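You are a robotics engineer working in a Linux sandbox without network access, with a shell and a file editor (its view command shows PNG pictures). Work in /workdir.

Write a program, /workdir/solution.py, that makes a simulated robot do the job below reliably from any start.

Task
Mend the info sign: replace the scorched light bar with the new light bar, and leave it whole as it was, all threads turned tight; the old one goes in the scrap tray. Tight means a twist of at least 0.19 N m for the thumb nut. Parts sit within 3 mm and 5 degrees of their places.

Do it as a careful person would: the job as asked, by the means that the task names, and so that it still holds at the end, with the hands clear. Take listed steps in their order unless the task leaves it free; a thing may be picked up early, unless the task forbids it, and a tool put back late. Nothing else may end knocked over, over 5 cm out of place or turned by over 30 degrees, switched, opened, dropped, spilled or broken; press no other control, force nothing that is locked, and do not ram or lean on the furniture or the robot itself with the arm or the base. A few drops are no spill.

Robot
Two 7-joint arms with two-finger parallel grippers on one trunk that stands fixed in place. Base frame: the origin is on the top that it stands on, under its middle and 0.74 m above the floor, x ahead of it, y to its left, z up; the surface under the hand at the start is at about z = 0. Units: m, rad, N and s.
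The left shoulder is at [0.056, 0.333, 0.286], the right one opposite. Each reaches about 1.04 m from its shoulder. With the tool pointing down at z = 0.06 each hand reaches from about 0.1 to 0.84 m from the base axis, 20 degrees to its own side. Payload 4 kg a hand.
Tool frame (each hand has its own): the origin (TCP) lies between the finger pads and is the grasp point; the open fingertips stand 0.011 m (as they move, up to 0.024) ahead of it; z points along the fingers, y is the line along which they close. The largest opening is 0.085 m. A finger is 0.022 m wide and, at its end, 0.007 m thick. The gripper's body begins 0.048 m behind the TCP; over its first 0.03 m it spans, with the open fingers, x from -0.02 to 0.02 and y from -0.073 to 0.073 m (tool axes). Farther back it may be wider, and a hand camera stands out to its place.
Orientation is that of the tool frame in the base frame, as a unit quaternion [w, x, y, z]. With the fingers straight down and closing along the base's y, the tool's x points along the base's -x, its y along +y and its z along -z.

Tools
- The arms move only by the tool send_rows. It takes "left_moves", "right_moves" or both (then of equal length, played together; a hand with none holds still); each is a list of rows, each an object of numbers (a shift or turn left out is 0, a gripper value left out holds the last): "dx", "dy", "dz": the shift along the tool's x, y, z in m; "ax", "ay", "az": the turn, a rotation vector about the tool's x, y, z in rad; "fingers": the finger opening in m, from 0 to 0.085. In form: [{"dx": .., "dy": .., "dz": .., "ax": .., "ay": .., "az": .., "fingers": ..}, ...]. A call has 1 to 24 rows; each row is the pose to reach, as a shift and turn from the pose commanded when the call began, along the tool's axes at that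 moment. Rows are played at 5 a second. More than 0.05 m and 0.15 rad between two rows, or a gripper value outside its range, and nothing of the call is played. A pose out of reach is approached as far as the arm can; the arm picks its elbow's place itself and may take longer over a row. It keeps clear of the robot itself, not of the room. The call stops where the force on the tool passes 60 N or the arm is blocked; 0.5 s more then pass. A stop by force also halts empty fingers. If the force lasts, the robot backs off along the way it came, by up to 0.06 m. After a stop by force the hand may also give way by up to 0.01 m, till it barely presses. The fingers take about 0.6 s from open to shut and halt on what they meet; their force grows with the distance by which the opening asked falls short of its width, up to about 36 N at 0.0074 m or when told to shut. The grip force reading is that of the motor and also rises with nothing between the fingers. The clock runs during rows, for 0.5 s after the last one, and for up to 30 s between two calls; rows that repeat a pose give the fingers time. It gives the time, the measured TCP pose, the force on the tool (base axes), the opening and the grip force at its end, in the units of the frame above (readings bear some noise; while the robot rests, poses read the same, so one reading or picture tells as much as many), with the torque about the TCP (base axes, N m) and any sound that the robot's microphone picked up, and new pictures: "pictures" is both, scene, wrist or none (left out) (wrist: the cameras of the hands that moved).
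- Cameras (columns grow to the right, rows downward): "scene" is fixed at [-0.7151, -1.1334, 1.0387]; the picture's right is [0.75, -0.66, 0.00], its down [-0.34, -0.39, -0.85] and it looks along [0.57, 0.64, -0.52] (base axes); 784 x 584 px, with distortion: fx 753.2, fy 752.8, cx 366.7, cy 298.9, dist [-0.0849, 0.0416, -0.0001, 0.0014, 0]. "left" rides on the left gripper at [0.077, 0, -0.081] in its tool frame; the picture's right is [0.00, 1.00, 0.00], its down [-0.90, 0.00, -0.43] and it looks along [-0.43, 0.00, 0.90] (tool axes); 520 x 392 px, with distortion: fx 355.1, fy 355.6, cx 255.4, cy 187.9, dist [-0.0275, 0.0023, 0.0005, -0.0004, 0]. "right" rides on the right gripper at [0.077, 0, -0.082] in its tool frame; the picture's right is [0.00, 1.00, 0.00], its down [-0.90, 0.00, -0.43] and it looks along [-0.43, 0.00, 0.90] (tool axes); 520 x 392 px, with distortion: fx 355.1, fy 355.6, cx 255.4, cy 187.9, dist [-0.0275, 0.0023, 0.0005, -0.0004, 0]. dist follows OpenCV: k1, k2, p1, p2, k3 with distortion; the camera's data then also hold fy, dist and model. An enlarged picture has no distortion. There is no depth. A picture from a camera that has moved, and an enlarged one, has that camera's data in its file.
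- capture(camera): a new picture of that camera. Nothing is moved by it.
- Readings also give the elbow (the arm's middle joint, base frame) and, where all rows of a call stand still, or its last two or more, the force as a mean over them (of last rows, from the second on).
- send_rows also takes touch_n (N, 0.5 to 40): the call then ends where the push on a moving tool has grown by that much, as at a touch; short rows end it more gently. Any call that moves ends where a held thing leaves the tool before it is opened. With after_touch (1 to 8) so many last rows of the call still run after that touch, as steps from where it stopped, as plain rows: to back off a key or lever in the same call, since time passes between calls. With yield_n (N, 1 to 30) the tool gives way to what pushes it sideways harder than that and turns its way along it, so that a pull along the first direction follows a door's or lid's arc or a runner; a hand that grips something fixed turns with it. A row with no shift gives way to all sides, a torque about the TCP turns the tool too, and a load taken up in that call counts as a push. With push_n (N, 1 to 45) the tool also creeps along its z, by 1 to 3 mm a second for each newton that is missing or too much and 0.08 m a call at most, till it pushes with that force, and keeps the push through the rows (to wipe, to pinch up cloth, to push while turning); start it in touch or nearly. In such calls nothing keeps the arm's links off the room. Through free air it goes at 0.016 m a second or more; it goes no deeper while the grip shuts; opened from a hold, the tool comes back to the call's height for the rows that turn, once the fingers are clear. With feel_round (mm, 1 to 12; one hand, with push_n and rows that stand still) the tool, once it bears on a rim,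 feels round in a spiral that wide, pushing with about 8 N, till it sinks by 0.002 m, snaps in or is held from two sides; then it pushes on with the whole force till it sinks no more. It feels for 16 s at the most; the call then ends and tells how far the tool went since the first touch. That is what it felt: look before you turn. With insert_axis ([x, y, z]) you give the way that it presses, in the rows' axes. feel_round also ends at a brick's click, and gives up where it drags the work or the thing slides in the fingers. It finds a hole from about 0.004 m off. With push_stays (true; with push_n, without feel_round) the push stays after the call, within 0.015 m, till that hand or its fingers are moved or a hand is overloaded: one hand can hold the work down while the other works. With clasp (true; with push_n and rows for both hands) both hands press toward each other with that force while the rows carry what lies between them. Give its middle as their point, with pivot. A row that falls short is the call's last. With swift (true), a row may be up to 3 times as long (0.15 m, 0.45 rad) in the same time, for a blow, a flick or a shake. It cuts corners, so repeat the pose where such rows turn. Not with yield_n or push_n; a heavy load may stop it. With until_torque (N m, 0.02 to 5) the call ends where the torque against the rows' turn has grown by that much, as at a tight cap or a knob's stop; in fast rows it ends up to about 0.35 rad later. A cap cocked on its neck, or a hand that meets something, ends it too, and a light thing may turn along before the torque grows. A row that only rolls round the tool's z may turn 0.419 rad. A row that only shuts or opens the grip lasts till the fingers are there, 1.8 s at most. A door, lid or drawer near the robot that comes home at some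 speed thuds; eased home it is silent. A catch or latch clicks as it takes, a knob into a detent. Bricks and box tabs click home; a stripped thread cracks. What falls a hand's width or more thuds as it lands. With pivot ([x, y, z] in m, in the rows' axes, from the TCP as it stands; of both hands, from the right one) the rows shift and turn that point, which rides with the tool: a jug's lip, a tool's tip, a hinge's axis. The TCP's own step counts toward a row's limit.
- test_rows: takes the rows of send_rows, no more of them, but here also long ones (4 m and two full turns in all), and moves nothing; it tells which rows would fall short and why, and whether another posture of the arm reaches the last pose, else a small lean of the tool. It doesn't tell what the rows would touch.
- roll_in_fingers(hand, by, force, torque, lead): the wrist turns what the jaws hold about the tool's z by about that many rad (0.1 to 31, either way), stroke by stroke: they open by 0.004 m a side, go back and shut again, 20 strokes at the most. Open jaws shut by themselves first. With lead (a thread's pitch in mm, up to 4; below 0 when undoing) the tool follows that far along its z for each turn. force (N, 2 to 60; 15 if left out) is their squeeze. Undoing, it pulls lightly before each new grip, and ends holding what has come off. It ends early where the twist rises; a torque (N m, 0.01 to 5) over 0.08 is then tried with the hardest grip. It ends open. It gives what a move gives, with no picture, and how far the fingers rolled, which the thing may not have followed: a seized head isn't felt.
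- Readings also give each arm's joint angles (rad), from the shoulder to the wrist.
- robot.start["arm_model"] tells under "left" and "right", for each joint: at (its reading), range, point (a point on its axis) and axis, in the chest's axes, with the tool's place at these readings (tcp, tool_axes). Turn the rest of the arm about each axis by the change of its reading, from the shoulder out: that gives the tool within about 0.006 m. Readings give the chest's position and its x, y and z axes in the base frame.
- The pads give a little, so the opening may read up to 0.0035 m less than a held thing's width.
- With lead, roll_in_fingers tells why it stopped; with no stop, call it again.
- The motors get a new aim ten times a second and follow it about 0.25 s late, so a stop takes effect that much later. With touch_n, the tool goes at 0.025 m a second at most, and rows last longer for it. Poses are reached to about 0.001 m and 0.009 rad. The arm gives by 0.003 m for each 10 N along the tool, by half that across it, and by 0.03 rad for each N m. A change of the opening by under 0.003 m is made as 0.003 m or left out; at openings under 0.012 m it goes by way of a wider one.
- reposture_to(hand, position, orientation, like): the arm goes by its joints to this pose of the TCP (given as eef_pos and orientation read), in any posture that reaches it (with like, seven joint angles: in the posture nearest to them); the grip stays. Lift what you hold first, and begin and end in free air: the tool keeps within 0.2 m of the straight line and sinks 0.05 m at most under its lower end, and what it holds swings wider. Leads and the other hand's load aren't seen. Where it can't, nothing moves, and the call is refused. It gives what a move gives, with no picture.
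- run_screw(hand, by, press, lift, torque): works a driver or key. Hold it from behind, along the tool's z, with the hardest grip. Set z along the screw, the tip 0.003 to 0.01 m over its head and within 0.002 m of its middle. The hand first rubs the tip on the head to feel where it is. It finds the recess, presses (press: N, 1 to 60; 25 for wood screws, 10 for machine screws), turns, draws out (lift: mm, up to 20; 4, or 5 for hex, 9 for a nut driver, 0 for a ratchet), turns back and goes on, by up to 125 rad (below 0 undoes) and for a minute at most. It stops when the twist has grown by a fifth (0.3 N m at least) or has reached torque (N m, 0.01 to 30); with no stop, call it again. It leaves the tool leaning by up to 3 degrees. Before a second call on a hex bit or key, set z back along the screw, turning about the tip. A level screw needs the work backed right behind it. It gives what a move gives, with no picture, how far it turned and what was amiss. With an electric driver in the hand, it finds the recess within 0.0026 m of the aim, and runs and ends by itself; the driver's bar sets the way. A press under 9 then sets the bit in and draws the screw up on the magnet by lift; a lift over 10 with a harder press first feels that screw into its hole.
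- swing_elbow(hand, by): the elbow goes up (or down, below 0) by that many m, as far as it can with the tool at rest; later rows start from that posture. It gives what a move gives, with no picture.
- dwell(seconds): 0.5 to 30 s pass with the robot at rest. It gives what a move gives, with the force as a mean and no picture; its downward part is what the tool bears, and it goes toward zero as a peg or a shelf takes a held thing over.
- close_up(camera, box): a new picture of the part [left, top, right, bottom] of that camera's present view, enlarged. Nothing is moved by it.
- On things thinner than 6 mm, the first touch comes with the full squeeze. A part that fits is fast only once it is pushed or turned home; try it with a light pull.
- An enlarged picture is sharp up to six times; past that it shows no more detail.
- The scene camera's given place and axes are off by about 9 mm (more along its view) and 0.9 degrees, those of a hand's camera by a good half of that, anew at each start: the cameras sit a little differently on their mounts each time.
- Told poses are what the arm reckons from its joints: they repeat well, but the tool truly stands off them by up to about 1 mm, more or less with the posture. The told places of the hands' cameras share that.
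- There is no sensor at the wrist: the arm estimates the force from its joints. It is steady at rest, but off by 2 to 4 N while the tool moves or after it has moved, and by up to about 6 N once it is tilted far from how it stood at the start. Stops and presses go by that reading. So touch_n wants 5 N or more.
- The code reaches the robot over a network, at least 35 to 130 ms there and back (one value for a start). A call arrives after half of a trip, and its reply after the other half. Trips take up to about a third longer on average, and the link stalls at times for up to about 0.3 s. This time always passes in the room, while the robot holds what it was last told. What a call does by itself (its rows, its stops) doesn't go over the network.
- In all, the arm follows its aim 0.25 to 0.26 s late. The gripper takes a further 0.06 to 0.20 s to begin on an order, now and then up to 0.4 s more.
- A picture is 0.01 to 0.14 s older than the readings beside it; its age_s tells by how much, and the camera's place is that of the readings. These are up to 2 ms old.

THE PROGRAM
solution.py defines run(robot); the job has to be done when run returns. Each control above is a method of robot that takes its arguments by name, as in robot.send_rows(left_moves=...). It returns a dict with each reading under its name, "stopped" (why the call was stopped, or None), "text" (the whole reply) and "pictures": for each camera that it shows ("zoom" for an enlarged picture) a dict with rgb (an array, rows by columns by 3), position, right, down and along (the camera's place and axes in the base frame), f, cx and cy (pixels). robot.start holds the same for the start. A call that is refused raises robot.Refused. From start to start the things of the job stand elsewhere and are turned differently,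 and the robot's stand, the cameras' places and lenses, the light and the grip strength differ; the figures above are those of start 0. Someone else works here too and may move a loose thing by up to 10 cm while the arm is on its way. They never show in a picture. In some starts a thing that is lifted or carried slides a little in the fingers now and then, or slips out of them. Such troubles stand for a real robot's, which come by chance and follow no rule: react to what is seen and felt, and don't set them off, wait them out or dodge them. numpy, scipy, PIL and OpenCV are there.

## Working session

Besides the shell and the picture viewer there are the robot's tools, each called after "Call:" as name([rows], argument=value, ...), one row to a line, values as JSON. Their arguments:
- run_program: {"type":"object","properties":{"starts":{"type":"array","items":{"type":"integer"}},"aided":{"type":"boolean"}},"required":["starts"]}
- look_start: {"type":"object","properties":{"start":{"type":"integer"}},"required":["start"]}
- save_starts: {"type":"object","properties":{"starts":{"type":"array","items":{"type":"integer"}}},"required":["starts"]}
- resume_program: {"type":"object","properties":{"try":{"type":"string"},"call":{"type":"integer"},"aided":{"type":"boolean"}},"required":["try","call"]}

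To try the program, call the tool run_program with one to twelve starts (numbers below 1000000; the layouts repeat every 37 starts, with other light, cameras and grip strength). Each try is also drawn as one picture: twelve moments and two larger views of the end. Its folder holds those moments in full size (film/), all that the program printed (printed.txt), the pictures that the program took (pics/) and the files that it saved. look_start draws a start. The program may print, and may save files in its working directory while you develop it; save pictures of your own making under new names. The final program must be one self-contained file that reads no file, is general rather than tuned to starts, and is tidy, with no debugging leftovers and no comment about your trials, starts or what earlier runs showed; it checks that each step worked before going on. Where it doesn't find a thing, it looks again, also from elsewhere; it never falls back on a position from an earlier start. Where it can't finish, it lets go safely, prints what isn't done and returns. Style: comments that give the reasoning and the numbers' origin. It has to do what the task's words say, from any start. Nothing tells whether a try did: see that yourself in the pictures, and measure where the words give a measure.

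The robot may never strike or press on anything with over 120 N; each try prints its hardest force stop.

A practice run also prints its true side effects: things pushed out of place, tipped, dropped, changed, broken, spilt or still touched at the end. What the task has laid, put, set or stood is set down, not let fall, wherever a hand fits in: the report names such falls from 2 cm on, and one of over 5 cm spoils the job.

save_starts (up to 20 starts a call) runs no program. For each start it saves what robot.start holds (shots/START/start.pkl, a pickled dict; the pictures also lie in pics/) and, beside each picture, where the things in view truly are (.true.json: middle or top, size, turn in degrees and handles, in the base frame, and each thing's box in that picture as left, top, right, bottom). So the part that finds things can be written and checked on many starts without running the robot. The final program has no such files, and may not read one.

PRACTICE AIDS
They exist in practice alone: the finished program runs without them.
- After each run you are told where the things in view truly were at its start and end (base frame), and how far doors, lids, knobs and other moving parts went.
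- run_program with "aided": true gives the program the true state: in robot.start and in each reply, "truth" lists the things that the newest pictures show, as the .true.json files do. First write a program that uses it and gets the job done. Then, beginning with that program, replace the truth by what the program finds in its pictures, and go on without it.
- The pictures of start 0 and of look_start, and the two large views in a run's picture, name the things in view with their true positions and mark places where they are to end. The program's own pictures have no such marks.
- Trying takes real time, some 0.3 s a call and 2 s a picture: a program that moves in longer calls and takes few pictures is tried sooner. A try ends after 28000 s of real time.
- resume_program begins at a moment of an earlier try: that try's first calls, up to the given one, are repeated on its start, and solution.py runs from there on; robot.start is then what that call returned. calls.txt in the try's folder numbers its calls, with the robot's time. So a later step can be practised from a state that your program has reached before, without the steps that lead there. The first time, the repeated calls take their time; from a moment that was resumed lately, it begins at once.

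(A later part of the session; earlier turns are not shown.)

```bash
cd /workdir && cat src/d_arm.py
```

```text
# ---------------------------------------------------------------- the arms
# Lengths and limits are those of the robot's arm model. The right arm mirrors the left one.

SHOULDER = np.array([0.06, 0.33, 0.286])
UPPER_ARM, FOREARM, HAND = 0.4208, 0.3144, 0.3095
CRANK = 0.012           # the upper arm lies this far beside the shoulder and the forearm
JOINT_ENDS = np.array([3.054, 2.199, 3.054, 2.531, 3.054, 2.042, 3.054])
OPEN = 0.085
CRUISE = 0.085          # things are carried this high: the sign with its nuts stands 0.061 high
ROLL_STEP = 0.41        # the most that a row may roll round the tool's z
ROW_KEYS = ("dx", "dy", "dz", "ax", "ay", "az")


class Trouble(Exception):
    """Something went otherwise than planned. The step is looked at afresh and tried again."""


def pointing_down(x, y, z, yaw, tilt=0.0):
    """A tool pose whose camera looks along `yaw`. A tilt above zero leans the wrist that way too,
    which lifts the camera."""
    return level(x, y, z, yaw) @ motion(turn=(0, np.pi + tilt, 0))


def turns(axis, angles):
    return Rotation.from_rotvec(np.outer(angles, np.eye(3)[axis])).as_matrix()


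def gap_to_line(points, start, end):
    way = end - start
    share = np.sum((points - start) * way, -1) / np.sum(way * way, -1)
    return length(points - start - np.clip(share, 0, 1)[..., None] * way)


def hand_balls(opening):
    """Balls (x, y, z in the tool's frame, radius) that stand for fingers, knuckles, wrist, camera."""
    tip = finger_reach(opening) - 0.004
    half = [(x, opening / 2 + 0.004, tip, 0.004) for x in (-0.007, 0.007)]
    half += [(0, opening / 2 + 0.006, tip - 0.025, 0.011), (0, 0.03 + 0.27 * opening, -0.062, 0.024)]
    wrist = [(0, 0, -back, 0.05) for back in (0.11, 0.17, 0.24, HAND)]
    return np.r_[half, np.multiply(half, (1, -1, 1, 1)), wrist, [(0.08, 0, -0.095, 0.035)]]


class Room:
    """What the arms keep clear of, besides each other."""

    # The arms' columns, and the foot and pole of the mast between them: two ends and a radius.
    POSTS = [(SHOULDER * (1, side, 0), SHOULDER * (1, side, 1), 0.055) for side in (1, -1)] + [
        (np.zeros(3), 0.09 * UP, 0.07), (0.09 * UP, np.array([-0.15, 0, 0.9]), 0.04)]

    def __init__(self):
        self.leaflet = None

    def lowest_flight(self):
        """Until it is known where the leaflet stands, everything passes over its top."""
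        return CRUISE - 0.017 if self.leaflet else SHEET_TOP + 0.04

    def gaps(self, points, things=()):
        gaps = np.min([gap_to_line(points, *ends) - radius for *ends, radius in self.POSTS], 0)
        if self.leaflet:
            x, y, z = np.moveaxis(apply(inverse(self.leaflet.pose), points), -1, 0)
            before = (z * SHEET_LEAN - y * SHEET_TOP) / np.hypot(SHEET_LEAN, SHEET_TOP)
            outside = np.max([abs(x) - SHEET_WIDTH / 2, before, y - SHEET_FOOT, z - SHEET_TOP], 0)
            gaps = np.minimum(gaps, outside - 0.01)
        low = points[..., 2] < 0.15
        for thing in things:
            gaps[low] = np.minimum(gaps[low], thing.gaps(points[low]))
        return gaps


class Arm:
    def __init__(self, robot, name, room):
        self.robot, self.name, self.room = robot, name, room
        self.side = 1 if name == "left" else -1
        self.mirror = np.diag([1.0, self.side, 1.0, 1.0])
        self.shoulder = SHOULDER * (1, self.side, 1)
        self.camera, self.other = Camera(), None
        self.resting = self.postures(pointing_down(0.2, self.side * 0.62, 0.45, -self.side * np.pi / 2))[0]
        self.load, self.hold = None, None    # the part in the fingers, and its pose in the tool's frame
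        self.read(robot.start)

    def read(self, reply):
        w, x, y, z = reply[self.name + "_orientation"]
        self.pose = motion(reply[self.name + "_eef_pos"], Rotation.from_quat([x, y, z, w]).as_rotvec())
        self.joints = np.array(reply[self.name + "_joint angles"])
        self.force = np.array(reply[self.name + "_contact_force"])
        self.torque = np.array(reply[self.name + "_wrist_torque"])
        self.opening = reply[self.name + "_grip_width"]
        if self.load:
            self.load.pose = self.pose @ self.hold

    def bearing(self, point):
        x, y = point[:2] - self.shoulder[:2]
        return np.arctan2(y, x)

    # ---- reckoning

    def postures(self, tools):
        """Joint angles that reach some tool poses with the elbow straight up."""
        tools = self.mirror @ np.reshape(tools, (-1, 4, 4)) @ self.mirror
        out = tools[:, :3, 3] - HAND * tools[:, :3, 2] - SHOULDER
        bearing = np.arctan2(out[:, 1], out[:, 0])
        bend = np.arccos(np.clip((length(out) ** 2 - UPPER_ARM ** 2 - FOREARM ** 2)
                                 / (2 * UPPER_ARM * FOREARM), -1, 1))
        lean = (np.arctan2(length(out[:, :2]), out[:, 2])
                - np.arctan2(FOREARM * np.sin(bend), UPPER_ARM + FOREARM * np.cos(bend)))
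        wrist = turns(1, -lean - bend) @ turns(2, -bearing) @ tools[:, :3, :3]
        sign = np.where(wrist[:, 0, 2] < 0, -1, 1)    # of two ways, the one that rolls the forearm less
        return np.c_[-bearing, lean, 0 * lean, bend,
                     np.arctan2(sign * wrist[:, 1, 2], sign * wrist[:, 0, 2]),
                     sign * np.arccos(np.clip(wrist[:, 2, 2], -1, 1)),
                     np.arctan2(-sign * wrist[:, 2, 1], sign * wrist[:, 2, 0])]

    def chain(self, joints):
        """Elbows, wrists and tool poses at some joint angles."""
        q = np.reshape(joints, (-1, 7)).T
        upper = turns(2, -q[0]) @ turns(1, q[1])
        fore = upper @ turns(2, q[2]) @ turns(1, q[3])
        elbows = SHOULDER + upper @ (0, CRANK, UPPER_ARM)
        wrists = elbows + fore @ (0, -CRANK, FOREARM)
        tools = np.tile(np.eye(4), (len(elbows), 1, 1))
        tools[:, :3, :3] = fore @ turns(2, q[4]) @ turns(1, q[5]) @ turns(2, q[6] - np.pi)
        tools[:, :3, 3] = wrists + HAND * tools[:, :3, 2]
        return elbows @ self.mirror[:3, :3], wrists @ self.mirror[:3, :3], self.mirror @ tools @ self.mirror

    def clearance(self, joints, balls, other_joints, things=(), floor=-np.inf):
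        """For each posture, the least gap between balls that ride with the tool and anything else."""
        elbows, _, tools = self.chain(joints)
        points = np.einsum("nij,mj->nmi", tools[:, :3, :3], balls[:, :3]) + tools[:, None, :3, 3]
        elbow, wrist, tool = (place[0] for place in self.other.chain(other_joints))
        limbs = [(self.shoulder, elbows[:, None], 0.05), (self.other.shoulder, elbow, 0.06),
                 (elbow, wrist, 0.06), (wrist, tool[:3, 3], 0.12)]
        gaps = [gap_to_line(points, *ends) - radius for *ends, radius in limbs]
        return np.min(np.min([*gaps, self.room.gaps(points, things), points[..., 2] - floor], 0) - balls[:, 3], 1)

    def strain(self, tools, opening, things=(), lifts=(0,)):
        """How awkward it is to be at each tool pose and at some heights straight over it: 0 for
        comfortable, about 1 at a joint's end or next to an obstacle, infinite for impossible."""
        tools, balls = np.reshape(tools, (-1, 4, 4)), hand_balls(opening)
        total, first = np.zeros(len(tools)), self.postures(tools)
        for lift in lifts:
            able = np.flatnonzero(np.isfinite(total))
            if not len(able):
                break
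            joints = self.postures(raised(tools[able], lift))
            spare = np.minimum(np.min(JOINT_ENDS - abs(joints), 1), (joints[:, 3] - 0.15) / 2)
            spare[np.max(abs(joints - first[able]), 1) > 1.2] = 0    # the wrist would have to flip
            gap = np.full(len(able), -1.0)
            if np.any(spare > 0.06):
                gap[spare > 0.06] = self.clearance(joints[spare > 0.06], balls, self.other.resting, things)
            cost = (np.maximum(1 - spare / 0.35, 0) ** 2 + np.maximum(1 - gap / 0.02, 0) ** 2
                    + 0.5 * np.maximum(1 - abs(joints[:, 5]) / 0.35, 0) ** 2)    # a straight wrist
            total[able] = np.maximum(total[able], np.where(gap > 0, cost, np.inf))
        return total

    def effort(self, tools):
        """The longest way that a joint has to go to each tool pose, in rad."""
        return np.max(abs(self.postures(tools) - self.joints), 1)

    def route(self, goal):
        """The shortest clear chain of postures to a pose, by up to two stops in the open."""
        stops = [self.joints, self.postures(goal)[0]]
        for near, far, swing, reach, height in itertools.product(
                stops[:2], stops[:2], (0, -0.35, 0.35), (0.32, 0.5), (0.2, 0.33, 0.48)):
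            ahead = self.postures(pointing_down(*self.shoulder[:2] + (reach, 0), height, 0))[0]
            stops.append(np.r_[near[0] + swing, ahead[1:6], far[6]])
        balls, floor = hand_balls(self.opening), self.room.lowest_flight()
        if self.load:
            corners = apply(self.hold, self.load.shape.corners())
            balls = np.r_[balls, np.c_[corners, np.zeros(len(corners))]]

        def least_gap(joints):
            return self.clearance(joints, balls, self.other.joints, floor=floor).min()

        enough = min(0.01, least_gap(stops[:2]) - 0.003)
        clear = functools.cache(lambda a, b: least_gap(np.linspace(stops[a], stops[b], 40)) > enough)

        ways = [(0, *between, 1) for count in range(3)
                for between in itertools.permutations(range(2, len(stops)), count)]
        for way in sorted(ways, key=lambda way: sum(0.3 + length(stops[a] - stops[b]) for a, b in zip(way, way[1:]))):
            if all(map(clear, way, way[1:])):
                return [stops[index] for index in way]
        raise Trouble(f"the {self.name} arm finds no clear way")

    # ---- moving

    def command(self, call, **arguments):
        """Makes a call that moves this arm, and returns why it was stopped, if it was."""
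        try:
            reply = call(**arguments)
        except self.robot.Refused as refusal:
            raise Trouble(f"a move of the {self.name} arm was refused: {refusal}") from None
        self.read(reply)
        if self.load and self.opening < self.load.width - 0.005:
            part, self.load = self.load, None
            part.lost = True
            raise Trouble(f"the {part.name} slipped out of the fingers")
        return reply["stopped"]

    def send(self, rows, **options):
        return self.command(self.robot.send_rows, **{self.name + "_moves": rows}, **options)

    def grip(self, opening):
        if abs(opening - self.opening) > 0.002:
            self.send([{"fingers": float(opening)}])

    def slide(self, goal, step=0.04, **options):
        """Goes straight to a pose. Returns True if a touch or a stop ended the move before that."""
        while True:
            way = step_between(self.pose, goal)
            count = int(max(length(way[:3]) / step, length(way[3:]) / 0.13)) + 1
            rows = [dict(zip(ROW_KEYS, (way * k / count).tolist())) for k in range(1, min(count, 24) + 1)]
            if self.send(rows, **options):
                return True
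            if count <= 24:
                self.check_arrival(goal)
                return False

    def check_arrival(self, goal):
        """Rows that fall short aren't reported as a stop."""
        miss = step_between(self.pose, goal)
        if length(miss[:3]) > 0.006 or length(miss[3:]) > 0.05:
            raise Trouble(f"the {self.name} arm fell short of its aim")

    def approach(self, goal, step=0.04):
        """Goes straight to a pose, slowly enough to stop at anything that is in the way."""
        if self.slide(goal, step, touch_n=8):
            raise Trouble(f"something is in the way of the {self.name} hand")

    def lowest_point(self):
        balls = hand_balls(self.opening)
        lowest = np.min(apply(self.pose, balls[:, :3])[:, 2] - balls[:, 3])
        if self.load:
            lowest = min(lowest, apply(self.load.pose, self.load.shape.corners())[:, 2].min())
        return lowest

    def rise(self):
        lacking = self.room.lowest_flight() + 0.017 - self.lowest_point()
        if lacking > 0.005:
            self.slide(raised(self.pose, lacking))

    def travel(self, goal):
        """Goes to a pose in the open, and arrives with the elbow up."""
        self.rise()
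        stops = self.route(goal)
        for start, end in zip(stops, stops[1:]):
            count = int(np.max(abs(end - start)) / 2.5) + 1    # long turns are made in parts
            for joints in np.linspace(start, end, count + 1)[1:]:
                tool = self.chain(joints)[2][0]
                x, y, z, w = Rotation.from_matrix(tool[:3, :3]).as_quat().tolist()
                if self.command(self.robot.reposture_to, hand=self.name, position=tool[:3, 3].tolist(),
                                orientation=[w, x, y, z], like=joints.tolist()):
                    raise Trouble(f"the {self.name} arm was stopped on its way")
        self.check_arrival(goal)

    def rest(self):
        """Waits high up on its own side, where it is out of the other arm's way."""
        goal = self.chain(np.r_[self.resting[:6], np.clip(self.joints[6], -2, 2)])[2][0]
        if length(self.pose[:3, 3] - goal[:3, 3]) > 0.02:
            self.travel(goal)

    def look(self):
        picture = self.robot.capture(camera=self.name)["pictures"][self.name]
        return View(picture, self.camera, self.pose, self.opening)


def roll(start, end, sink=0.0):
    """Rows that roll the tool from one angle to another, while it goes `sink` along its z."""
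    count = int(abs(end - start) / ROLL_STEP) + 1
    return [{"az": float(start + (end - start) * k / count), "dz": float(sink * k / count)}
            for k in range(1, count + 1)]
```

```bash
cd /workdir && sed -n 1,330p src/e_job.py
```

```text
# ---------------------------------------------------------------- the job

HOVER = 0.10            # a hand looks from this far over a grasp, and again from NEAR over it
NEAR = 0.035
TRIES = 6               # at each step
SEATED = 0.002          # the task allows 3 mm; a part that rides on an edge is off by 4 mm or more
PITCH = 0.001           # of the thread
THREAD_TURNS = 6        # from where a nut's thread takes until it bears on the frame
TIGHT = 0.3             # N m: the 0.19 asked for, and the scatter of the readings on top
BENCH = Plan((-0.1, -0.85), (1.0, 0.85), 0.005)


class Part(Thing):
    """A thing that gets carried. `grasps` are tool poses in its frame, each with a cost for being
    less sure than the best. `entry` is how far over its seat it meets what guides it there."""

    def __init__(self, name, shape, seat, width, entry, grasps):
        super().__init__(shape, np.eye(4), name)
        self.seat, self.width, self.entry = seat, width, entry
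        self.grasps, self.costs = map(np.array, zip(*grasps))
        self.gape = width + 0.012    # leaves the fingers room between two bars or beside the wall
        self.inside = None           # its pose in the sign's frame, while it sits there


def grasp(x, y, tip_height, yaw, tilt=0.0):
    """The tool pose that puts the lowest corner of the closed fingers at a height over a point."""
    tip = pointing_down(x, y, tip_height + 0.011 * abs(np.sin(tilt)), yaw, tilt)
    return tip @ motion((0, 0, -finger_reach(0)))


def make_nut(side):
    # The fingertips stay 1.5 mm over the frame's rail. The thread takes 6 mm over the seat, and
    # the bore's mouth is 3 mm deep.
    return Part("thumb nut", NUT, level(side * STUD_X, 0, RIM_Z + EAR), 2 * NUT_RADIUS, 0.009,
                [(grasp(0, 0, RAIL_TOP - EAR + 0.0015, yaw), 0) for yaw in np.arange(8) * np.pi / 4])


def make_frame():
    # Held off a long rail's middle, so that the camera sees a corner.
    return Part("frame", FRAME, level(0, 0, RIM_Z), RAIL_WIDTH, STUD_TOP - RIM_Z,
                [(level(0, 0, 0, yaw) @ grasp(-0.045, y, 0.0025, 0), 0)
                 for yaw in (0, np.pi) for y in (-RAIL_Y, RAIL_Y)])


def make_face():
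    # Held by the raised stem of the "i"; looking past the dot, the camera sees more of it.
    return Part("face", FACE, level(0, 0, FACE_Z), 0.022, RIM_Z - FACE_Z,
                [(grasp(0, -0.015, 0.008, -np.pi / 2), 0), (grasp(0, -0.015, 0.008, np.pi / 2), 0.1)])


def make_bar(name, shape):
    # Held 2 cm off its middle, the camera sees an end. Near an arm's column or at the end of its
    # reach it has to be taken with a leaning hand, or nearer to an end.
    return Part(name, shape, level(0, 0, SLOT_Z), BAR[1], 0.008,
                [(level(0, 0, 0, yaw) @ grasp(x, 0, 0.004, 0, tilt * DEG), (tilt / 25) ** 2 + ((x + 0.02) / 0.06) ** 2)
                 for yaw in (0, np.pi) for x in (-0.05, -0.02, 0.02, 0.05)
                 for tilt in (-24, -12, 0, 10, 20, 30, 40)])


def relevel(pose, height):
    return level(*pose[:2, 3], height, yaw_of(pose))


def merit(thing):
    return thing.seen * thing.support ** 2


def mismatch(shape, pose, other):
    """The most by which a corner of a shape differs between two poses."""
    return length(apply(pose, shape.corners()) - apply(other, shape.corners())).max()


class Job:
    def __init__(self, robot):
        self.room = Room()
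        self.arms = left, right = [Arm(robot, name, self.room) for name in ("left", "right")]
        left.other, right.other = right, left
        self.sign, self.tray = Thing(HOUSING, np.eye(4), "sign"), Thing(TRAY, np.eye(4), "scrap tray")
        self.nuts, self.frame, self.face = [make_nut(side) for side in (1, -1)], make_frame(), make_face()
        self.old_bar, self.new_bar = make_bar("scorched bar", OLD_BAR), make_bar("new bar", NEW_BAR)
        self.good_bars = [make_bar("light bar", NEW_BAR) for _ in SLOT_YS[1:]]
        self.parts = [*self.nuts, self.frame, self.face, self.old_bar, *self.good_bars]
        for part in self.parts:
            part.inside = part.seat
        self.parts.append(self.new_bar)
        self.bench = None    # where on BENCH things may be set down
        self.lay_by = None   # the place that is kept free for the frame, with the face on it

    def things(self, but=None):
        return [thing for thing in (self.sign, self.tray, *self.parts) if thing is not but and not thing.lost]

    def use(self, arm):
        arm.other.rest()
        if not arm.load:
            arm.rise()
            arm.grip(OPEN)

    # ---- looking

    def survey(self, height):
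        """Views all round from over either half of the bench."""
        views = []
        for arm in self.arms:
            self.use(arm)
            yaws = arm.side * np.array([0.8, 2.37, 3.94, 5.5])
            tools = [pointing_down(0.40, arm.side * 0.30, height, yaw) for yaw in yaws]
            for tool in tools if arm.joints[6] > 0 else tools[::-1]:
                arm.travel(tool)
                views.append(arm.look())
        return views

    def look_at(self, point, height, yaws=np.arange(16) * np.pi / 8, arms=None):
        """A view with a point in its middle, from a height and along the handiest of some yaws."""
        back = (height + 0.082 - point[2]) * 0.43 / 0.90 - 0.077    # the camera's place and slant
        tools = [pointing_down(point[0] - back * np.cos(yaw), point[1] - back * np.sin(yaw), height, yaw)
                 for yaw in yaws]
        cost, arm, tool = min(((cost, arm, tool) for arm in arms or self.arms for cost, tool in zip(
            arm.strain(tools, OPEN) + 0.1 * arm.effort(tools), tools)), key=lambda option: option[0])
        if not np.isfinite(cost):
            return []
        self.use(arm)
        arm.travel(tool)
        return [arm.look()]

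    def look_round(self, point, height, count, arms=None):
        views = []
        for yaw in np.arange(count) * 2 * np.pi / count:
            views += self.look_at(point, height, yaw + np.linspace(-0.6, 0.6, 5), arms)
        return views

    def assembly(self):
        """The sign as it now looks."""
        if self.face.inside is None:
            shape = sum((CRADLES.at(level(0, y, SLOT_Z)) for y in SLOT_YS), HOUSING)
        else:
            rim = HOUSING if self.frame.inside is None else FRAME.at(self.frame.inside)
            shape = rim + FACE.at(self.face.inside)
        return Thing(shape, relevel(self.sign.pose, 0))

    def move_sign(self, pose):
        self.sign.pose = pose
        for part in self.parts:
            if part.inside is not None:
                part.pose = pose @ part.inside

    def measure(self, thing, views):
        """Brings a thing's pose up to date; it counts as lost if the views don't bear it out."""
        if thing is self.sign:
            found = fit(self.assembly(), views, others=self.things(thing))
        else:
            found = self.refit(thing, views, LOOSE if thing.rest is None else LYING)
        if found.support < 0.6 or found.seen < 12:
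            thing.lost = True
            raise Trouble(f"the {thing.name} isn't where it was")
        if thing is self.sign:
            self.move_sign(found.pose)
        else:
            thing.pose = found.pose

    def refit(self, thing, views, spread, start=None):
        if start is None:
            start = thing.pose if thing.rest is None else relevel(thing.pose, thing.rest)
        starts = [start]
        if thing.shape is NUT:
            spread = spread * (1, 1, 1, 1, 1, 0.001)    # a round thing shows no yaw
        elif thing.shape in (OLD_BAR, NEW_BAR):
            starts += [start @ motion((side * np.diff(LED_XS)[0], 0, 0)) for side in (-1, 1)]
        return max((fit(Thing(thing.shape, pose), views, spread, others=self.things(thing)) for pose in starts),
                   key=merit)

    def candidates(self, shape, views, plan, height=0.0):
        """Places where a shape seems to be, each refined in the view that shows it best."""
        turn = {NUT: 0, NEW_BAR: np.pi, OLD_BAR: np.pi, TRAY: np.pi}.get(shape, 2 * np.pi)
        outer = BAR_BODY if shape in (NEW_BAR, OLD_BAR) else shape
        return [max((fit(Thing(shape, pose), [view], reach=8) for view in views), key=merit)
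                for pose in search(outer, views, plan, height, turn)]

    def get_bearings(self):
        """Finds everything, and calibrates both cameras on the closed sign."""
        views = self.survey(0.45)
        for arm in self.arms:
            balance_colours(arm.camera, [view for view in views if view.camera is arm.camera])
        sign = max(self.candidates(SIGN, views, BENCH), key=merit)
        if sign.support < 0.7:
            raise Trouble("the sign wasn't found")
        leaflet = self.candidates(LEAFLET, views, Plan(BENCH.low, BENCH.high, 0.01))[0]
        if leaflet.support < 0.5:
            raise Trouble("the leaflet wasn't found")
        self.room.leaflet = leaflet
        for arm in self.arms[::-1]:
            self.calibrate(arm, sign)
        self.move_sign(sign.pose)
        for view in views:
            view.refresh()
        self.map_bench(views)
        for thing in (self.tray, self.new_bar):
            thing.lost = True
        for thing in (self.tray, self.new_bar):
            self.identify(thing, views, BENCH)
        self.lay_by = Thing(FRAME, self.choose_spot(self.frame)[2])

    def calibrate(self, arm, sign):
        centre = sign.pose[:3, 3] + RIM_Z * UP
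        far = self.look_round(centre, 0.32, 3, [arm])
        near = self.look_round(centre, 0.15, 3, [arm])
        if len(far) > 1 and near:
            fit(sign, far, reach=20, calibrate=True)
            sign.pose = relevel(sign.pose, 0)
            fit(sign, far + near, calibrate=True)
        if len(far) < 2 or not near or sign.support < 0.8:
            arm.camera.mount = np.eye(4)
            raise Trouble(f"the {arm.name} camera's views of the sign don't agree")

    def map_bench(self, views):
        """The bare wood that the sign stands on. That leaves out the floor, the next bench beyond
        its seam and, with all behind the leaflet, the back board."""
        wood = cv2.medianBlur(bare_bench(views, BENCH).astype(np.uint8), 3)
        wood[apply(inverse(self.room.leaflet.pose), BENCH.points())[..., 1] > 0.09] = 0
        _, pieces = cv2.connectedComponents(cv2.erode(wood, np.ones((3, 3))), connectivity=4)
        around = pieces[(length(BENCH.xy - self.sign.pose[:2, 3]) < 0.2) & (pieces > 0)]
        if not len(around):
            raise Trouble("no bare bench was found")
        self.bench = pieces == np.bincount(around).argmax()

    def identify(self, thing, views, plan, height=0.0):
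        """Looks closely at the likeliest places of a lost thing until one bears it out."""
        for guess in self.candidates(thing.shape, views, plan, height):
            twins = [other for other in self.things(thing) if other.shape is thing.shape]
            if any(length(twin.pose[:3, 3] - guess.pose[:3, 3]) < 0.015 for twin in twins) or guess.support < 0.3:
                continue
            close = self.look_at(guess.pose[:3, 3], 0.2)
            found = self.refit(thing, close, LYING, relevel(guess.pose, height)) if close else guess
            if close and found.support > 0.7 and found.seen > 20:
                thing.pose, thing.rest, thing.lost = found.pose, height, False
                return
        raise Trouble(f"the {thing.name} wasn't found")

    def find(self, thing):
        """Looks for a lost thing round where it last was, and then over the whole bench."""
        place = thing.pose[:3, 3] * (1, 1, 0)
        views = self.look_round(place, 0.36, 2)
        if thing is self.sign:
            found = max(self.candidates(self.assembly().shape, views, Plan.round(place, 0.25)), key=merit)
            self.move_sign(found.pose)
            thing.lost = False
            return self.measure(thing, views)
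        try:
            self.identify(thing, views, Plan.round(place, 0.25))
        except Trouble:
            self.identify(thing, self.survey(0.40), BENCH)

    def tell_bars_apart(self):
        """The scorched bar is the one whose top is dark."""
        views = self.look_at(self.sign.pose[:3, 3], 0.2)
        seats = [level(0, y, SLOT_Z) for y in SLOT_YS]
        bars = [self.old_bar, *self.good_bars]
        for bar, seat in zip(bars, seats):
            bar.inside = seat
        self.move_sign(self.sign.pose)
        self.measure(self.sign, views)
        top = [[(x, 0, BAR[2]) for x in np.linspace(-0.06, 0.06, 25)]]
        lights = np.array([views[0].sample(GREEN, views[0].project(apply(self.sign.pose @ seat, top))).mean()
                           for seat in seats])
        order = np.argsort(lights)
        if lights[order[0]] > 0.7 * lights[order[1]]:
            raise Trouble("none of the bars looks scorched")
        for bar, index in zip(bars, order):
            bar.seat = bar.inside = seats[index]
        self.new_bar.seat = self.old_bar.seat
        self.move_sign(self.sign.pose)

    # ---- choosing

    def spots(self, part, most=400):
        """Free places on the bench for a part, and a cost for each: nearer and roomier is better."""
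        free = self.bench.astype(np.uint8)
        kept = [self.lay_by] if part in self.nuts and self.frame.inside is not None else []
        for thing in self.things(part) + kept:
            cells = (apply(thing.pose, thing.shape.corners())[:, :2] - BENCH.low) / BENCH.cell
            cv2.fillConvexPoly(free, cv2.convexHull(cells.astype(np.int32)), 0)
        room = cv2.distanceTransform(free, cv2.DIST_L2, 5) * BENCH.cell
        headroom = self.room.gaps(BENCH.points(0.1))
        half_x, half_y, _ = part.shape.corners().max(0)
        foot = np.array(list(itertools.product(np.linspace(-half_x, half_x, 11), np.linspace(-half_y, half_y, 7))))
        places = BENCH.xy[::4, ::4][room[::4, ::4] > half_y + 0.02]
        poses, costs = [], []
        for yaw in np.arange(1 if part.shape is NUT else 12) * np.pi / 6:
            covered = places[:, None] + foot @ level(0, 0, 0, yaw)[:2, :2].T
            for place, spare, above in zip(places, BENCH.at(room, covered).min(1), BENCH.at(headroom, covered).min(1)):
                if spare > 0.015 and above > 0.03:
                    poses.append(level(*place, 0, yaw))
                    costs.append(2 * length(place - part.pose[:2, 3]) + max(1 - spare / 0.06, 0)
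                                 + max(1 - above / 0.15, 0))
        # Many of the best, and a few of all the others, in case that no hand gets at the best.
        order = np.argsort(costs)[np.unique((np.linspace(0, 1, most) ** 3 * len(costs)).astype(int))[:-1]]
        return np.reshape(poses, (-1, 4, 4))[order], np.array(costs)[order]

    def strains(self, part, poses, arms):
        """How awkward each grasp of a part is at each pose: an array by arm, pose and grasp."""
        tools = np.reshape(poses, (-1, 1, 4, 4)) @ part.grasps
        return np.array([arm.strain(tools, part.gape, self.things(part), (0, NEAR, HOVER)).reshape(tools.shape[:2])
                         + part.costs / 2 + (0 if arm in arms else np.inf) for arm in self.arms])

    def choose(self, part, goals, costs=0.0, arms=None):
        """The cost, arm, grasp and goal of the easiest way to bring a part to one of some goals."""
        table = self.strains(part, part.pose, self.arms) + self.strains(part, goals, arms or self.arms)
        table += np.reshape(costs, (-1, 1))
        for rows, arm in zip(table, self.arms):
            there = arm.postures(np.reshape(goals, (-1, 1, 4, 4)) @ part.grasps).reshape(*rows.shape, 7)
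            rows += 0.1 * np.max(abs(there - arm.postures(part.pose @ part.grasps)), 2)
        if not np.isfinite(table).any():
            return np.inf, None, None, None
        arm, goal, hold = np.unravel_index(np.argmin(table), table.shape)
        return table.min(), self.arms[arm], part.grasps[hold], goals[goal]

    def choose_or_stage(self, part, goals, arms=None):
        """Where no good grasp suits both ends, the part is first set down where it can be taken anew."""
        cost, *choice = self.choose(part, goals, arms=arms)
        if cost > 1.5:
            spots, costs = self.spots(part, 200)
            onward = (self.strains(part, spots, self.arms)
                      + self.strains(part, goals, arms or self.arms).min(1, keepdims=True)).min((0, 2))
            staged, arm, hold, spot = self.choose(part, spots, costs / 4 + onward)
            if staged + 0.5 < cost or (np.isfinite(staged) and cost > 2 and onward.min() + 1 < cost):
                self.pick(arm, part, hold)
                self.put_down(arm, spot)
                cost, *choice = self.choose(part, goals, arms=arms)
        if not np.isfinite(cost):
```

```bash
cd /workdir && sed -n 331,800p src/e_job.py
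```

```text
            raise Trouble(f"no hand can bring the {part.name} to its place")
        return choice

    # ---- handling

    def close_in(self, arm, part, hold):
        """Looks at a part on the way down to it, and closes the fingers on it."""
        self.use(arm)
        arm.travel(raised(part.pose @ hold, HOVER))
        views = [arm.look()]
        if part.inside is not None:
            self.measure(self.sign, views)
            part.rest = part.pose[2, 3]
        self.measure(part, views)
        arm.slide(raised(part.pose @ hold, NEAR))
        self.measure(part, views + [arm.look()])
        arm.grip(part.gape)
        arm.approach(part.pose @ hold)
        arm.grip(0)
        if abs(arm.opening - part.width) > 0.003:
            part.lost = True
            raise Trouble(f"the fingers didn't close on the {part.name}")

    def lift(self, arm, part):
        arm.load, arm.hold = part, inverse(arm.pose) @ part.pose
        part.inside = part.rest = None
        self.check_hold(arm, arm.look())
        arm.approach(raised(arm.pose, part.entry + 0.005))

    def pick(self, arm, part, hold):
        self.close_in(arm, part, hold)
        self.lift(arm, part)

    def check_hold(self, arm, view):
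        """Measures how the load lies in the fingers: it can slide and turn between the pads."""
        part = arm.load
        axes = abs(arm.hold[:3, :3].T).round()
        spread = np.r_[axes @ (3 * MM, 0.5 * MM, 1.5 * MM), axes @ (0.5 * DEG, 1.5 * DEG, 0.5 * DEG)]
        found = self.refit(part, [view], spread, part.pose)
        if found.support < 0.75:
            slips = [motion((x, 0, z), (0, turn * DEG, 0)) for x in (-0.008, 0, 0.008) for z in (0, 0.005)
                     for turn in (-24, -16, -8, 0, 8, 16, 24)]
            found = max((self.refit(part, [view], 3 * spread, arm.pose @ slip @ arm.hold) for slip in slips), key=merit)
        if found.support < 0.5:
            raise Trouble(f"the {part.name} can't be made out in the fingers")
        part.pose, arm.hold = found.pose, inverse(arm.pose) @ found.pose

    def lower(self, arm, place, base=None):
        """Carries the load to a place, given in the frame of the sign or tray if that is its base,
        and lowers it until it touches. Returns how far over the place it then is."""
        part = arm.load
        entry = part.entry if base is self.sign else 0.0

        def goal():
            return base.pose @ place if base else place

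        def tool(height):
            return raised(goal(), height) @ inverse(arm.hold)

        def look():
            view = arm.look()
            self.check_hold(arm, view)
            if base and part is not self.face:    # the face hides all under it
                self.measure(base, [view])

        arm.travel(tool(max(CRUISE - goal()[2, 3], 0.045)))
        look()
        arm.approach(tool(entry + 0.012))
        look()
        if entry:
            # The arm ignores corrections under 1 mm unless they come with a longer step.
            for height in (0.008, 0.006, 0.004, 0.002):
                arm.slide(tool(entry + height))
        if not arm.slide(shifted(arm.pose, (0, 0, goal()[2, 3] - part.pose[2, 3] - 0.008)), 0.002, touch_n=6):
            raise Trouble(f"the {part.name} found nothing to stand on")
        return part.pose[2, 3] - goal()[2, 3]

    def let_go(self, arm):
        """Opens the fingers and draws back; returns two views of what was left behind."""
        part, arm.load = arm.load, None
        arm.grip(part.gape)
        arm.slide(raised(arm.pose, NEAR))
        arm.grip(OPEN)
        views = [arm.look()]
        arm.slide(raised(arm.pose, HOVER - NEAR))
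        return views + [arm.look()]

    def put_down(self, arm, place, base=None):
        part = arm.load
        if self.lower(arm, place, base) > 0.003:
            self.bench &= length(BENCH.xy - part.pose[:2, 3]) > 0.05
            raise Trouble(f"something lies under the {part.name}")
        part.rest = place[2, 3]
        self.measure(part, self.let_go(arm))

    def park_load(self, arm):
        """Sets down what a hand holds at the handiest free place."""
        part = arm.load
        spots, costs = self.spots(part)
        if part.shape is NUT:
            spots = spots[:, None] @ [level(0, 0, 0, yaw) for yaw in np.arange(8) * np.pi / 4]
            spots, costs = spots.reshape(-1, 4, 4), costs.repeat(8)
        tools = spots @ inverse(arm.hold)
        costs = costs + arm.strain(tools, part.gape, self.things(part), (0, NEAR, HOVER)) + 0.1 * arm.effort(tools)
        if not np.isfinite(costs).any():
            raise Trouble(f"there is no room to set the {part.name} down")
        self.put_down(arm, spots[np.argmin(costs)])

    def on_sign(self, part):
        return part.inside is not None or self.sign.gaps(apply(part.pose, part.shape.corners())).min() < 0.01

    def choose_spot(self, part):
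        """The arm, grasp and place with which to lay a part aside. The face goes on the frame."""
        spots, costs = self.spots(part)
        stacked = np.array([level(0, 0, RAIL_TOP, yaw) for yaw in (0, np.pi)])
        if part is self.frame and len(spots):
            strains = self.strains(self.face, spots[:, None] @ stacked, self.arms)
            strains += self.strains(self.face, self.face.pose, self.arms)
            costs += np.minimum(strains.min((0, 2)).reshape(-1, 2).min(1), 3)
        elif part is self.face:
            spots, costs = np.r_[spots, relevel(self.frame.pose, 0) @ stacked], np.r_[costs, 0, 0]
        cost, *choice = self.choose(part, spots, costs)
        if not np.isfinite(cost):
            raise Trouble(f"there is no room to lay the {part.name} aside")
        return choice

    def take_out(self, part):
        if self.on_sign(part):
            arm, hold, spot = self.choose_spot(part)
            self.pick(arm, part, hold)
            self.put_down(arm, spot)

    def in_tray(self, part):
        corners = apply(inverse(self.tray.pose) @ part.pose, part.shape.corners())
        return np.all(abs(corners) < (0.118, 0.053, TRAY_TOP))

    def scrap(self):
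        bar = self.old_bar
        if not self.in_tray(bar):
            places = np.array([level(0, 0, TRAY_FLOOR, yaw) for yaw in (0, np.pi)])
            self.measure(self.tray, self.look_at(self.tray.pose[:3, 3], 0.2))
            arm, hold, goal = self.choose_or_stage(bar, self.tray.pose @ places)
            self.pick(arm, bar, hold)
            self.put_down(arm, inverse(self.tray.pose) @ goal, self.tray)
            self.measure(self.tray, [arm.look()])
            if not self.in_tray(bar):
                raise Trouble("the scorched bar isn't in the tray")

    def look_at_seat(self, arm, tool):
        """Measures the sign from the posture in which a part will be fitted: the arm's own error
        is then the same both times."""
        self.use(arm)
        arm.travel(raised(tool, HOVER))
        views = [arm.look()]
        self.measure(self.sign, views)
        arm.slide(raised(tool, NEAR))
        self.measure(self.sign, views + [arm.look()])

    def fit_in(self, part):
        if part.inside is not None:
            return
        seats = [part.seat] + [part.seat @ level(0, 0, 0, np.pi)] * (part is self.new_bar)
        arm, hold, goal = self.choose_or_stage(part, self.sign.pose @ np.array(seats))
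        seat = inverse(self.sign.pose) @ goal
        self.look_at_seat(arm, goal @ hold)
        self.pick(arm, part, hold)
        if self.lower(arm, seat, self.sign) > 0.0015:
            arm.send([{}] * 3, push_n=8, feel_round=2)
        if part.pose[2, 3] - (self.sign.pose @ seat)[2, 3] > SEATED:
            raise Trouble(f"the {part.name} didn't go into its seat")
        views = self.let_go(arm)
        self.measure(self.sign, views)
        self.measure(part, views)
        inside = inverse(self.sign.pose) @ part.pose
        if mismatch(part.shape, inside, seat) > SEATED:
            raise Trouble(f"the {part.name} doesn't sit in its seat")
        part.inside = relevel(inside, seat[2, 3])

    # ---- the nuts

    def plan_strokes(self, nut):
        """The arm that turns a nut best, and the yaws between which its hand can roll over it."""
        options = []
        for arm in self.arms:
            x, y, z = apply(self.sign.pose @ nut.seat, nut.grasps[0][:3, 3])
            yaws = arm.bearing(np.array([x, y])) + np.sort(arm.side * np.arange(0.5, 5.8, 0.1))
            strain = arm.strain([pointing_down(x, y, z, yaw) for yaw in yaws], nut.gape, lifts=(0, HOVER))
            options += [(strain[first:first + steps + 1].max() + 40 / steps + 0.002 * abs(2 * first + steps - len(yaws)),
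                         arm, yaws[first], yaws[first + steps])
                        for steps in (40, 32, 24, 16, 10) for first in range(len(yaws) - steps)]
        cost, arm, low, high = min(options, key=lambda option: option[0])
        if not np.isfinite(cost):
            raise Trouble("no hand has room to turn the nut")
        return arm, low, high

    def hold_at(self, nut, yaw):
        return inverse(nut.pose) @ relevel(nut.pose, nut.pose[2, 3]) @ level(0, 0, 0, yaw - yaw_of(nut.pose)) @ nut.grasps[0]

    def regrip(self, arm, nut, back):
        """Lets go of the nut, rolls back, and takes it again."""
        rows = roll(0, back)
        arm.send([{"fingers": nut.gape}] + rows + [rows[-1], {**rows[-1], "fingers": 0.0}])
        if abs(arm.opening - nut.width) > 0.003:
            nut.inside, nut.lost = None, True
            raise Trouble("the nut is no longer on its stud")

    def is_loose(self, arm):
        """A pull of 2.5 mm takes about 8 N from the arm's give if the thread still holds."""
        before = arm.force[2]
        arm.send([{"dz": -0.0025}] * 2)
        if before - arm.force[2] < 3.5:
            return True
        arm.send([{"dz": 0.0025}])
        return False

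    def unscrew(self, nut):
        if nut.inside is None:
            return self.take_out(nut)
        arm, low, high = self.plan_strokes(nut)
        self.close_in(arm, nut, self.hold_at(nut, low))
        sweep, hold = high - low, inverse(arm.pose) @ nut.pose
        for turned in np.arange(sweep, 2 * np.pi * (THREAD_TURNS + 4), sweep):
            arm.send(roll(0, -sweep, -PITCH * sweep / (2 * np.pi)))
            if turned > 2 * np.pi * THREAD_TURNS and self.is_loose(arm):
                nut.pose = arm.pose @ hold
                self.lift(arm, nut)
                return self.park_load(arm)
            self.regrip(arm, nut, sweep)
        raise Trouble("the nut doesn't come off")

    def start_thread(self, arm, nut, low, high):
        seats = self.sign.pose @ nut.seat @ np.array([level(0, 0, 0, yaw) for yaw in np.arange(8) * np.pi / 4])
        _, hold, _ = self.choose_or_stage(nut, seats, [arm])
        self.pick(arm, nut, hold)
        yaw = high - yaw_of(hold @ inverse(nut.grasps[0])) - yaw_of(self.sign.pose)
        if self.lower(arm, nut.seat @ level(0, 0, 0, yaw), self.sign) > nut.entry - 0.0015:
            arm.send([{}] * 3, push_n=5, feel_round=3)
        if nut.pose[2, 3] - (self.sign.pose @ nut.seat)[2, 3] > nut.entry - 0.001:
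            raise Trouble("the nut didn't find its stud")
        arm.send(roll(0, high - low), push_n=6)
        arm.load, nut.inside = None, raised(nut.seat, PITCH * THREAD_TURNS)

    def twist_borne(self, arm, nut, back):
        """Rolls back, takes the nut, and turns it on until the fingers slip. The torque reading is
        offset by the joints' friction, so it is compared with one taken after a roll the same way."""
        arm.send([{"fingers": nut.gape}] + roll(0, -back) + roll(-back, 0.2 - back))
        arm.grip(0)
        before = arm.torque[2]
        arm.send([{"az": 0.1}, {"az": 0.2}, {"az": 0.3}])
        return arm.torque[2] - before

    def screw_on(self, nut):
        arm, low, high = self.plan_strokes(nut)
        sweep, turned = high - low, 0.0

        def rolled():
            return wrap(high - sweep / 2 - yaw_of(arm.pose @ inverse(nut.grasps[0]))) + sweep / 2

        if nut.inside is None:
            self.start_thread(arm, nut, low, high)
            turned = sweep
            arm.grip(nut.gape)
            arm.slide(self.sign.pose @ raised(nut.seat, PITCH * (THREAD_TURNS - sweep / (2 * np.pi)))
                      @ level(0, 0, 0, low - yaw_of(self.sign.pose)) @ nut.grasps[0])
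            self.regrip(arm, nut, -sweep)
        else:
            self.close_in(arm, nut, self.hold_at(nut, high))
        while turned < 2 * np.pi * (THREAD_TURNS + 3):
            room = max(arm.pose[2, 3] - (self.sign.pose @ nut.seat @ nut.grasps[0])[2, 3], 0)
            stopped = arm.send(roll(0, sweep, min(PITCH * sweep / (2 * np.pi), room)), until_torque=0.4)
            turned += rolled()
            if stopped or turned > 2 * np.pi * (THREAD_TURNS + 0.5):
                if np.mean([self.twist_borne(arm, nut, rolled()) for _ in range(3)]) > TIGHT:
                    break
            self.regrip(arm, nut, -rolled())
        else:
            raise Trouble("the nut doesn't get tight")
        nut.inside = nut.seat
        self.move_sign(self.sign.pose)
        arm.load = nut
        arm.hold = inverse(arm.pose) @ nut.pose
        views = self.let_go(arm)
        self.measure(self.sign, views)
        found = self.refit(nut, views, LYING * (1, 1, 5, 1, 1, 1), nut.pose)
        if found.support < 0.6 or length(found.pose[:3, 3] - nut.pose[:3, 3]) > SEATED:
            raise Trouble("the nut doesn't bear on the frame")

    # ---- the whole

    def free_hands(self):
        for arm in self.arms:
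            if arm.load:
                self.park_load(arm)
            elif arm.opening < OPEN - 0.005:
                arm.grip(min(arm.opening + 0.008, OPEN))
                arm.rise()
                arm.grip(OPEN)

    def carry_out(self, step):
        for _ in range(TRIES):
            try:
                self.free_hands()
                if self.bench is not None:
                    for thing in (self.sign, self.tray, *self.parts):
                        if thing.lost:
                            self.find(thing)
                step()
                return True
            except Trouble as trouble:
                print(f"Trying again: {trouble}.")
        return False

    def withdraw(self):
        for arm in self.arms:
            arm.rest()

    def steps(self):
        do = functools.partial
        return [("find the things", self.get_bearings),
                *[("take off a thumb nut", do(self.unscrew, nut)) for nut in self.nuts],
                ("take off the frame", do(self.take_out, self.frame)),
                ("take out the face", do(self.take_out, self.face)),
                ("find the scorched bar", self.tell_bars_apart),
                ("put the scorched bar in the tray", self.scrap),
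                ("fit the new bar", do(self.fit_in, self.new_bar)),
                ("fit the face", do(self.fit_in, self.face)),
                ("fit the frame", do(self.fit_in, self.frame)),
                *[("screw a thumb nut tight", do(self.screw_on, nut)) for nut in self.nuts],
                ("clear the hands", self.withdraw)]


def run(robot):
    job = Job(robot)
    steps = job.steps()
    for index, (_, step) in enumerate(steps):
        if not job.carry_out(step):
            job.carry_out(job.withdraw)
            print("Not done: " + "; ".join(name for name, _ in steps[index:]) + ".")
            return
    print("The sign is mended.")
```

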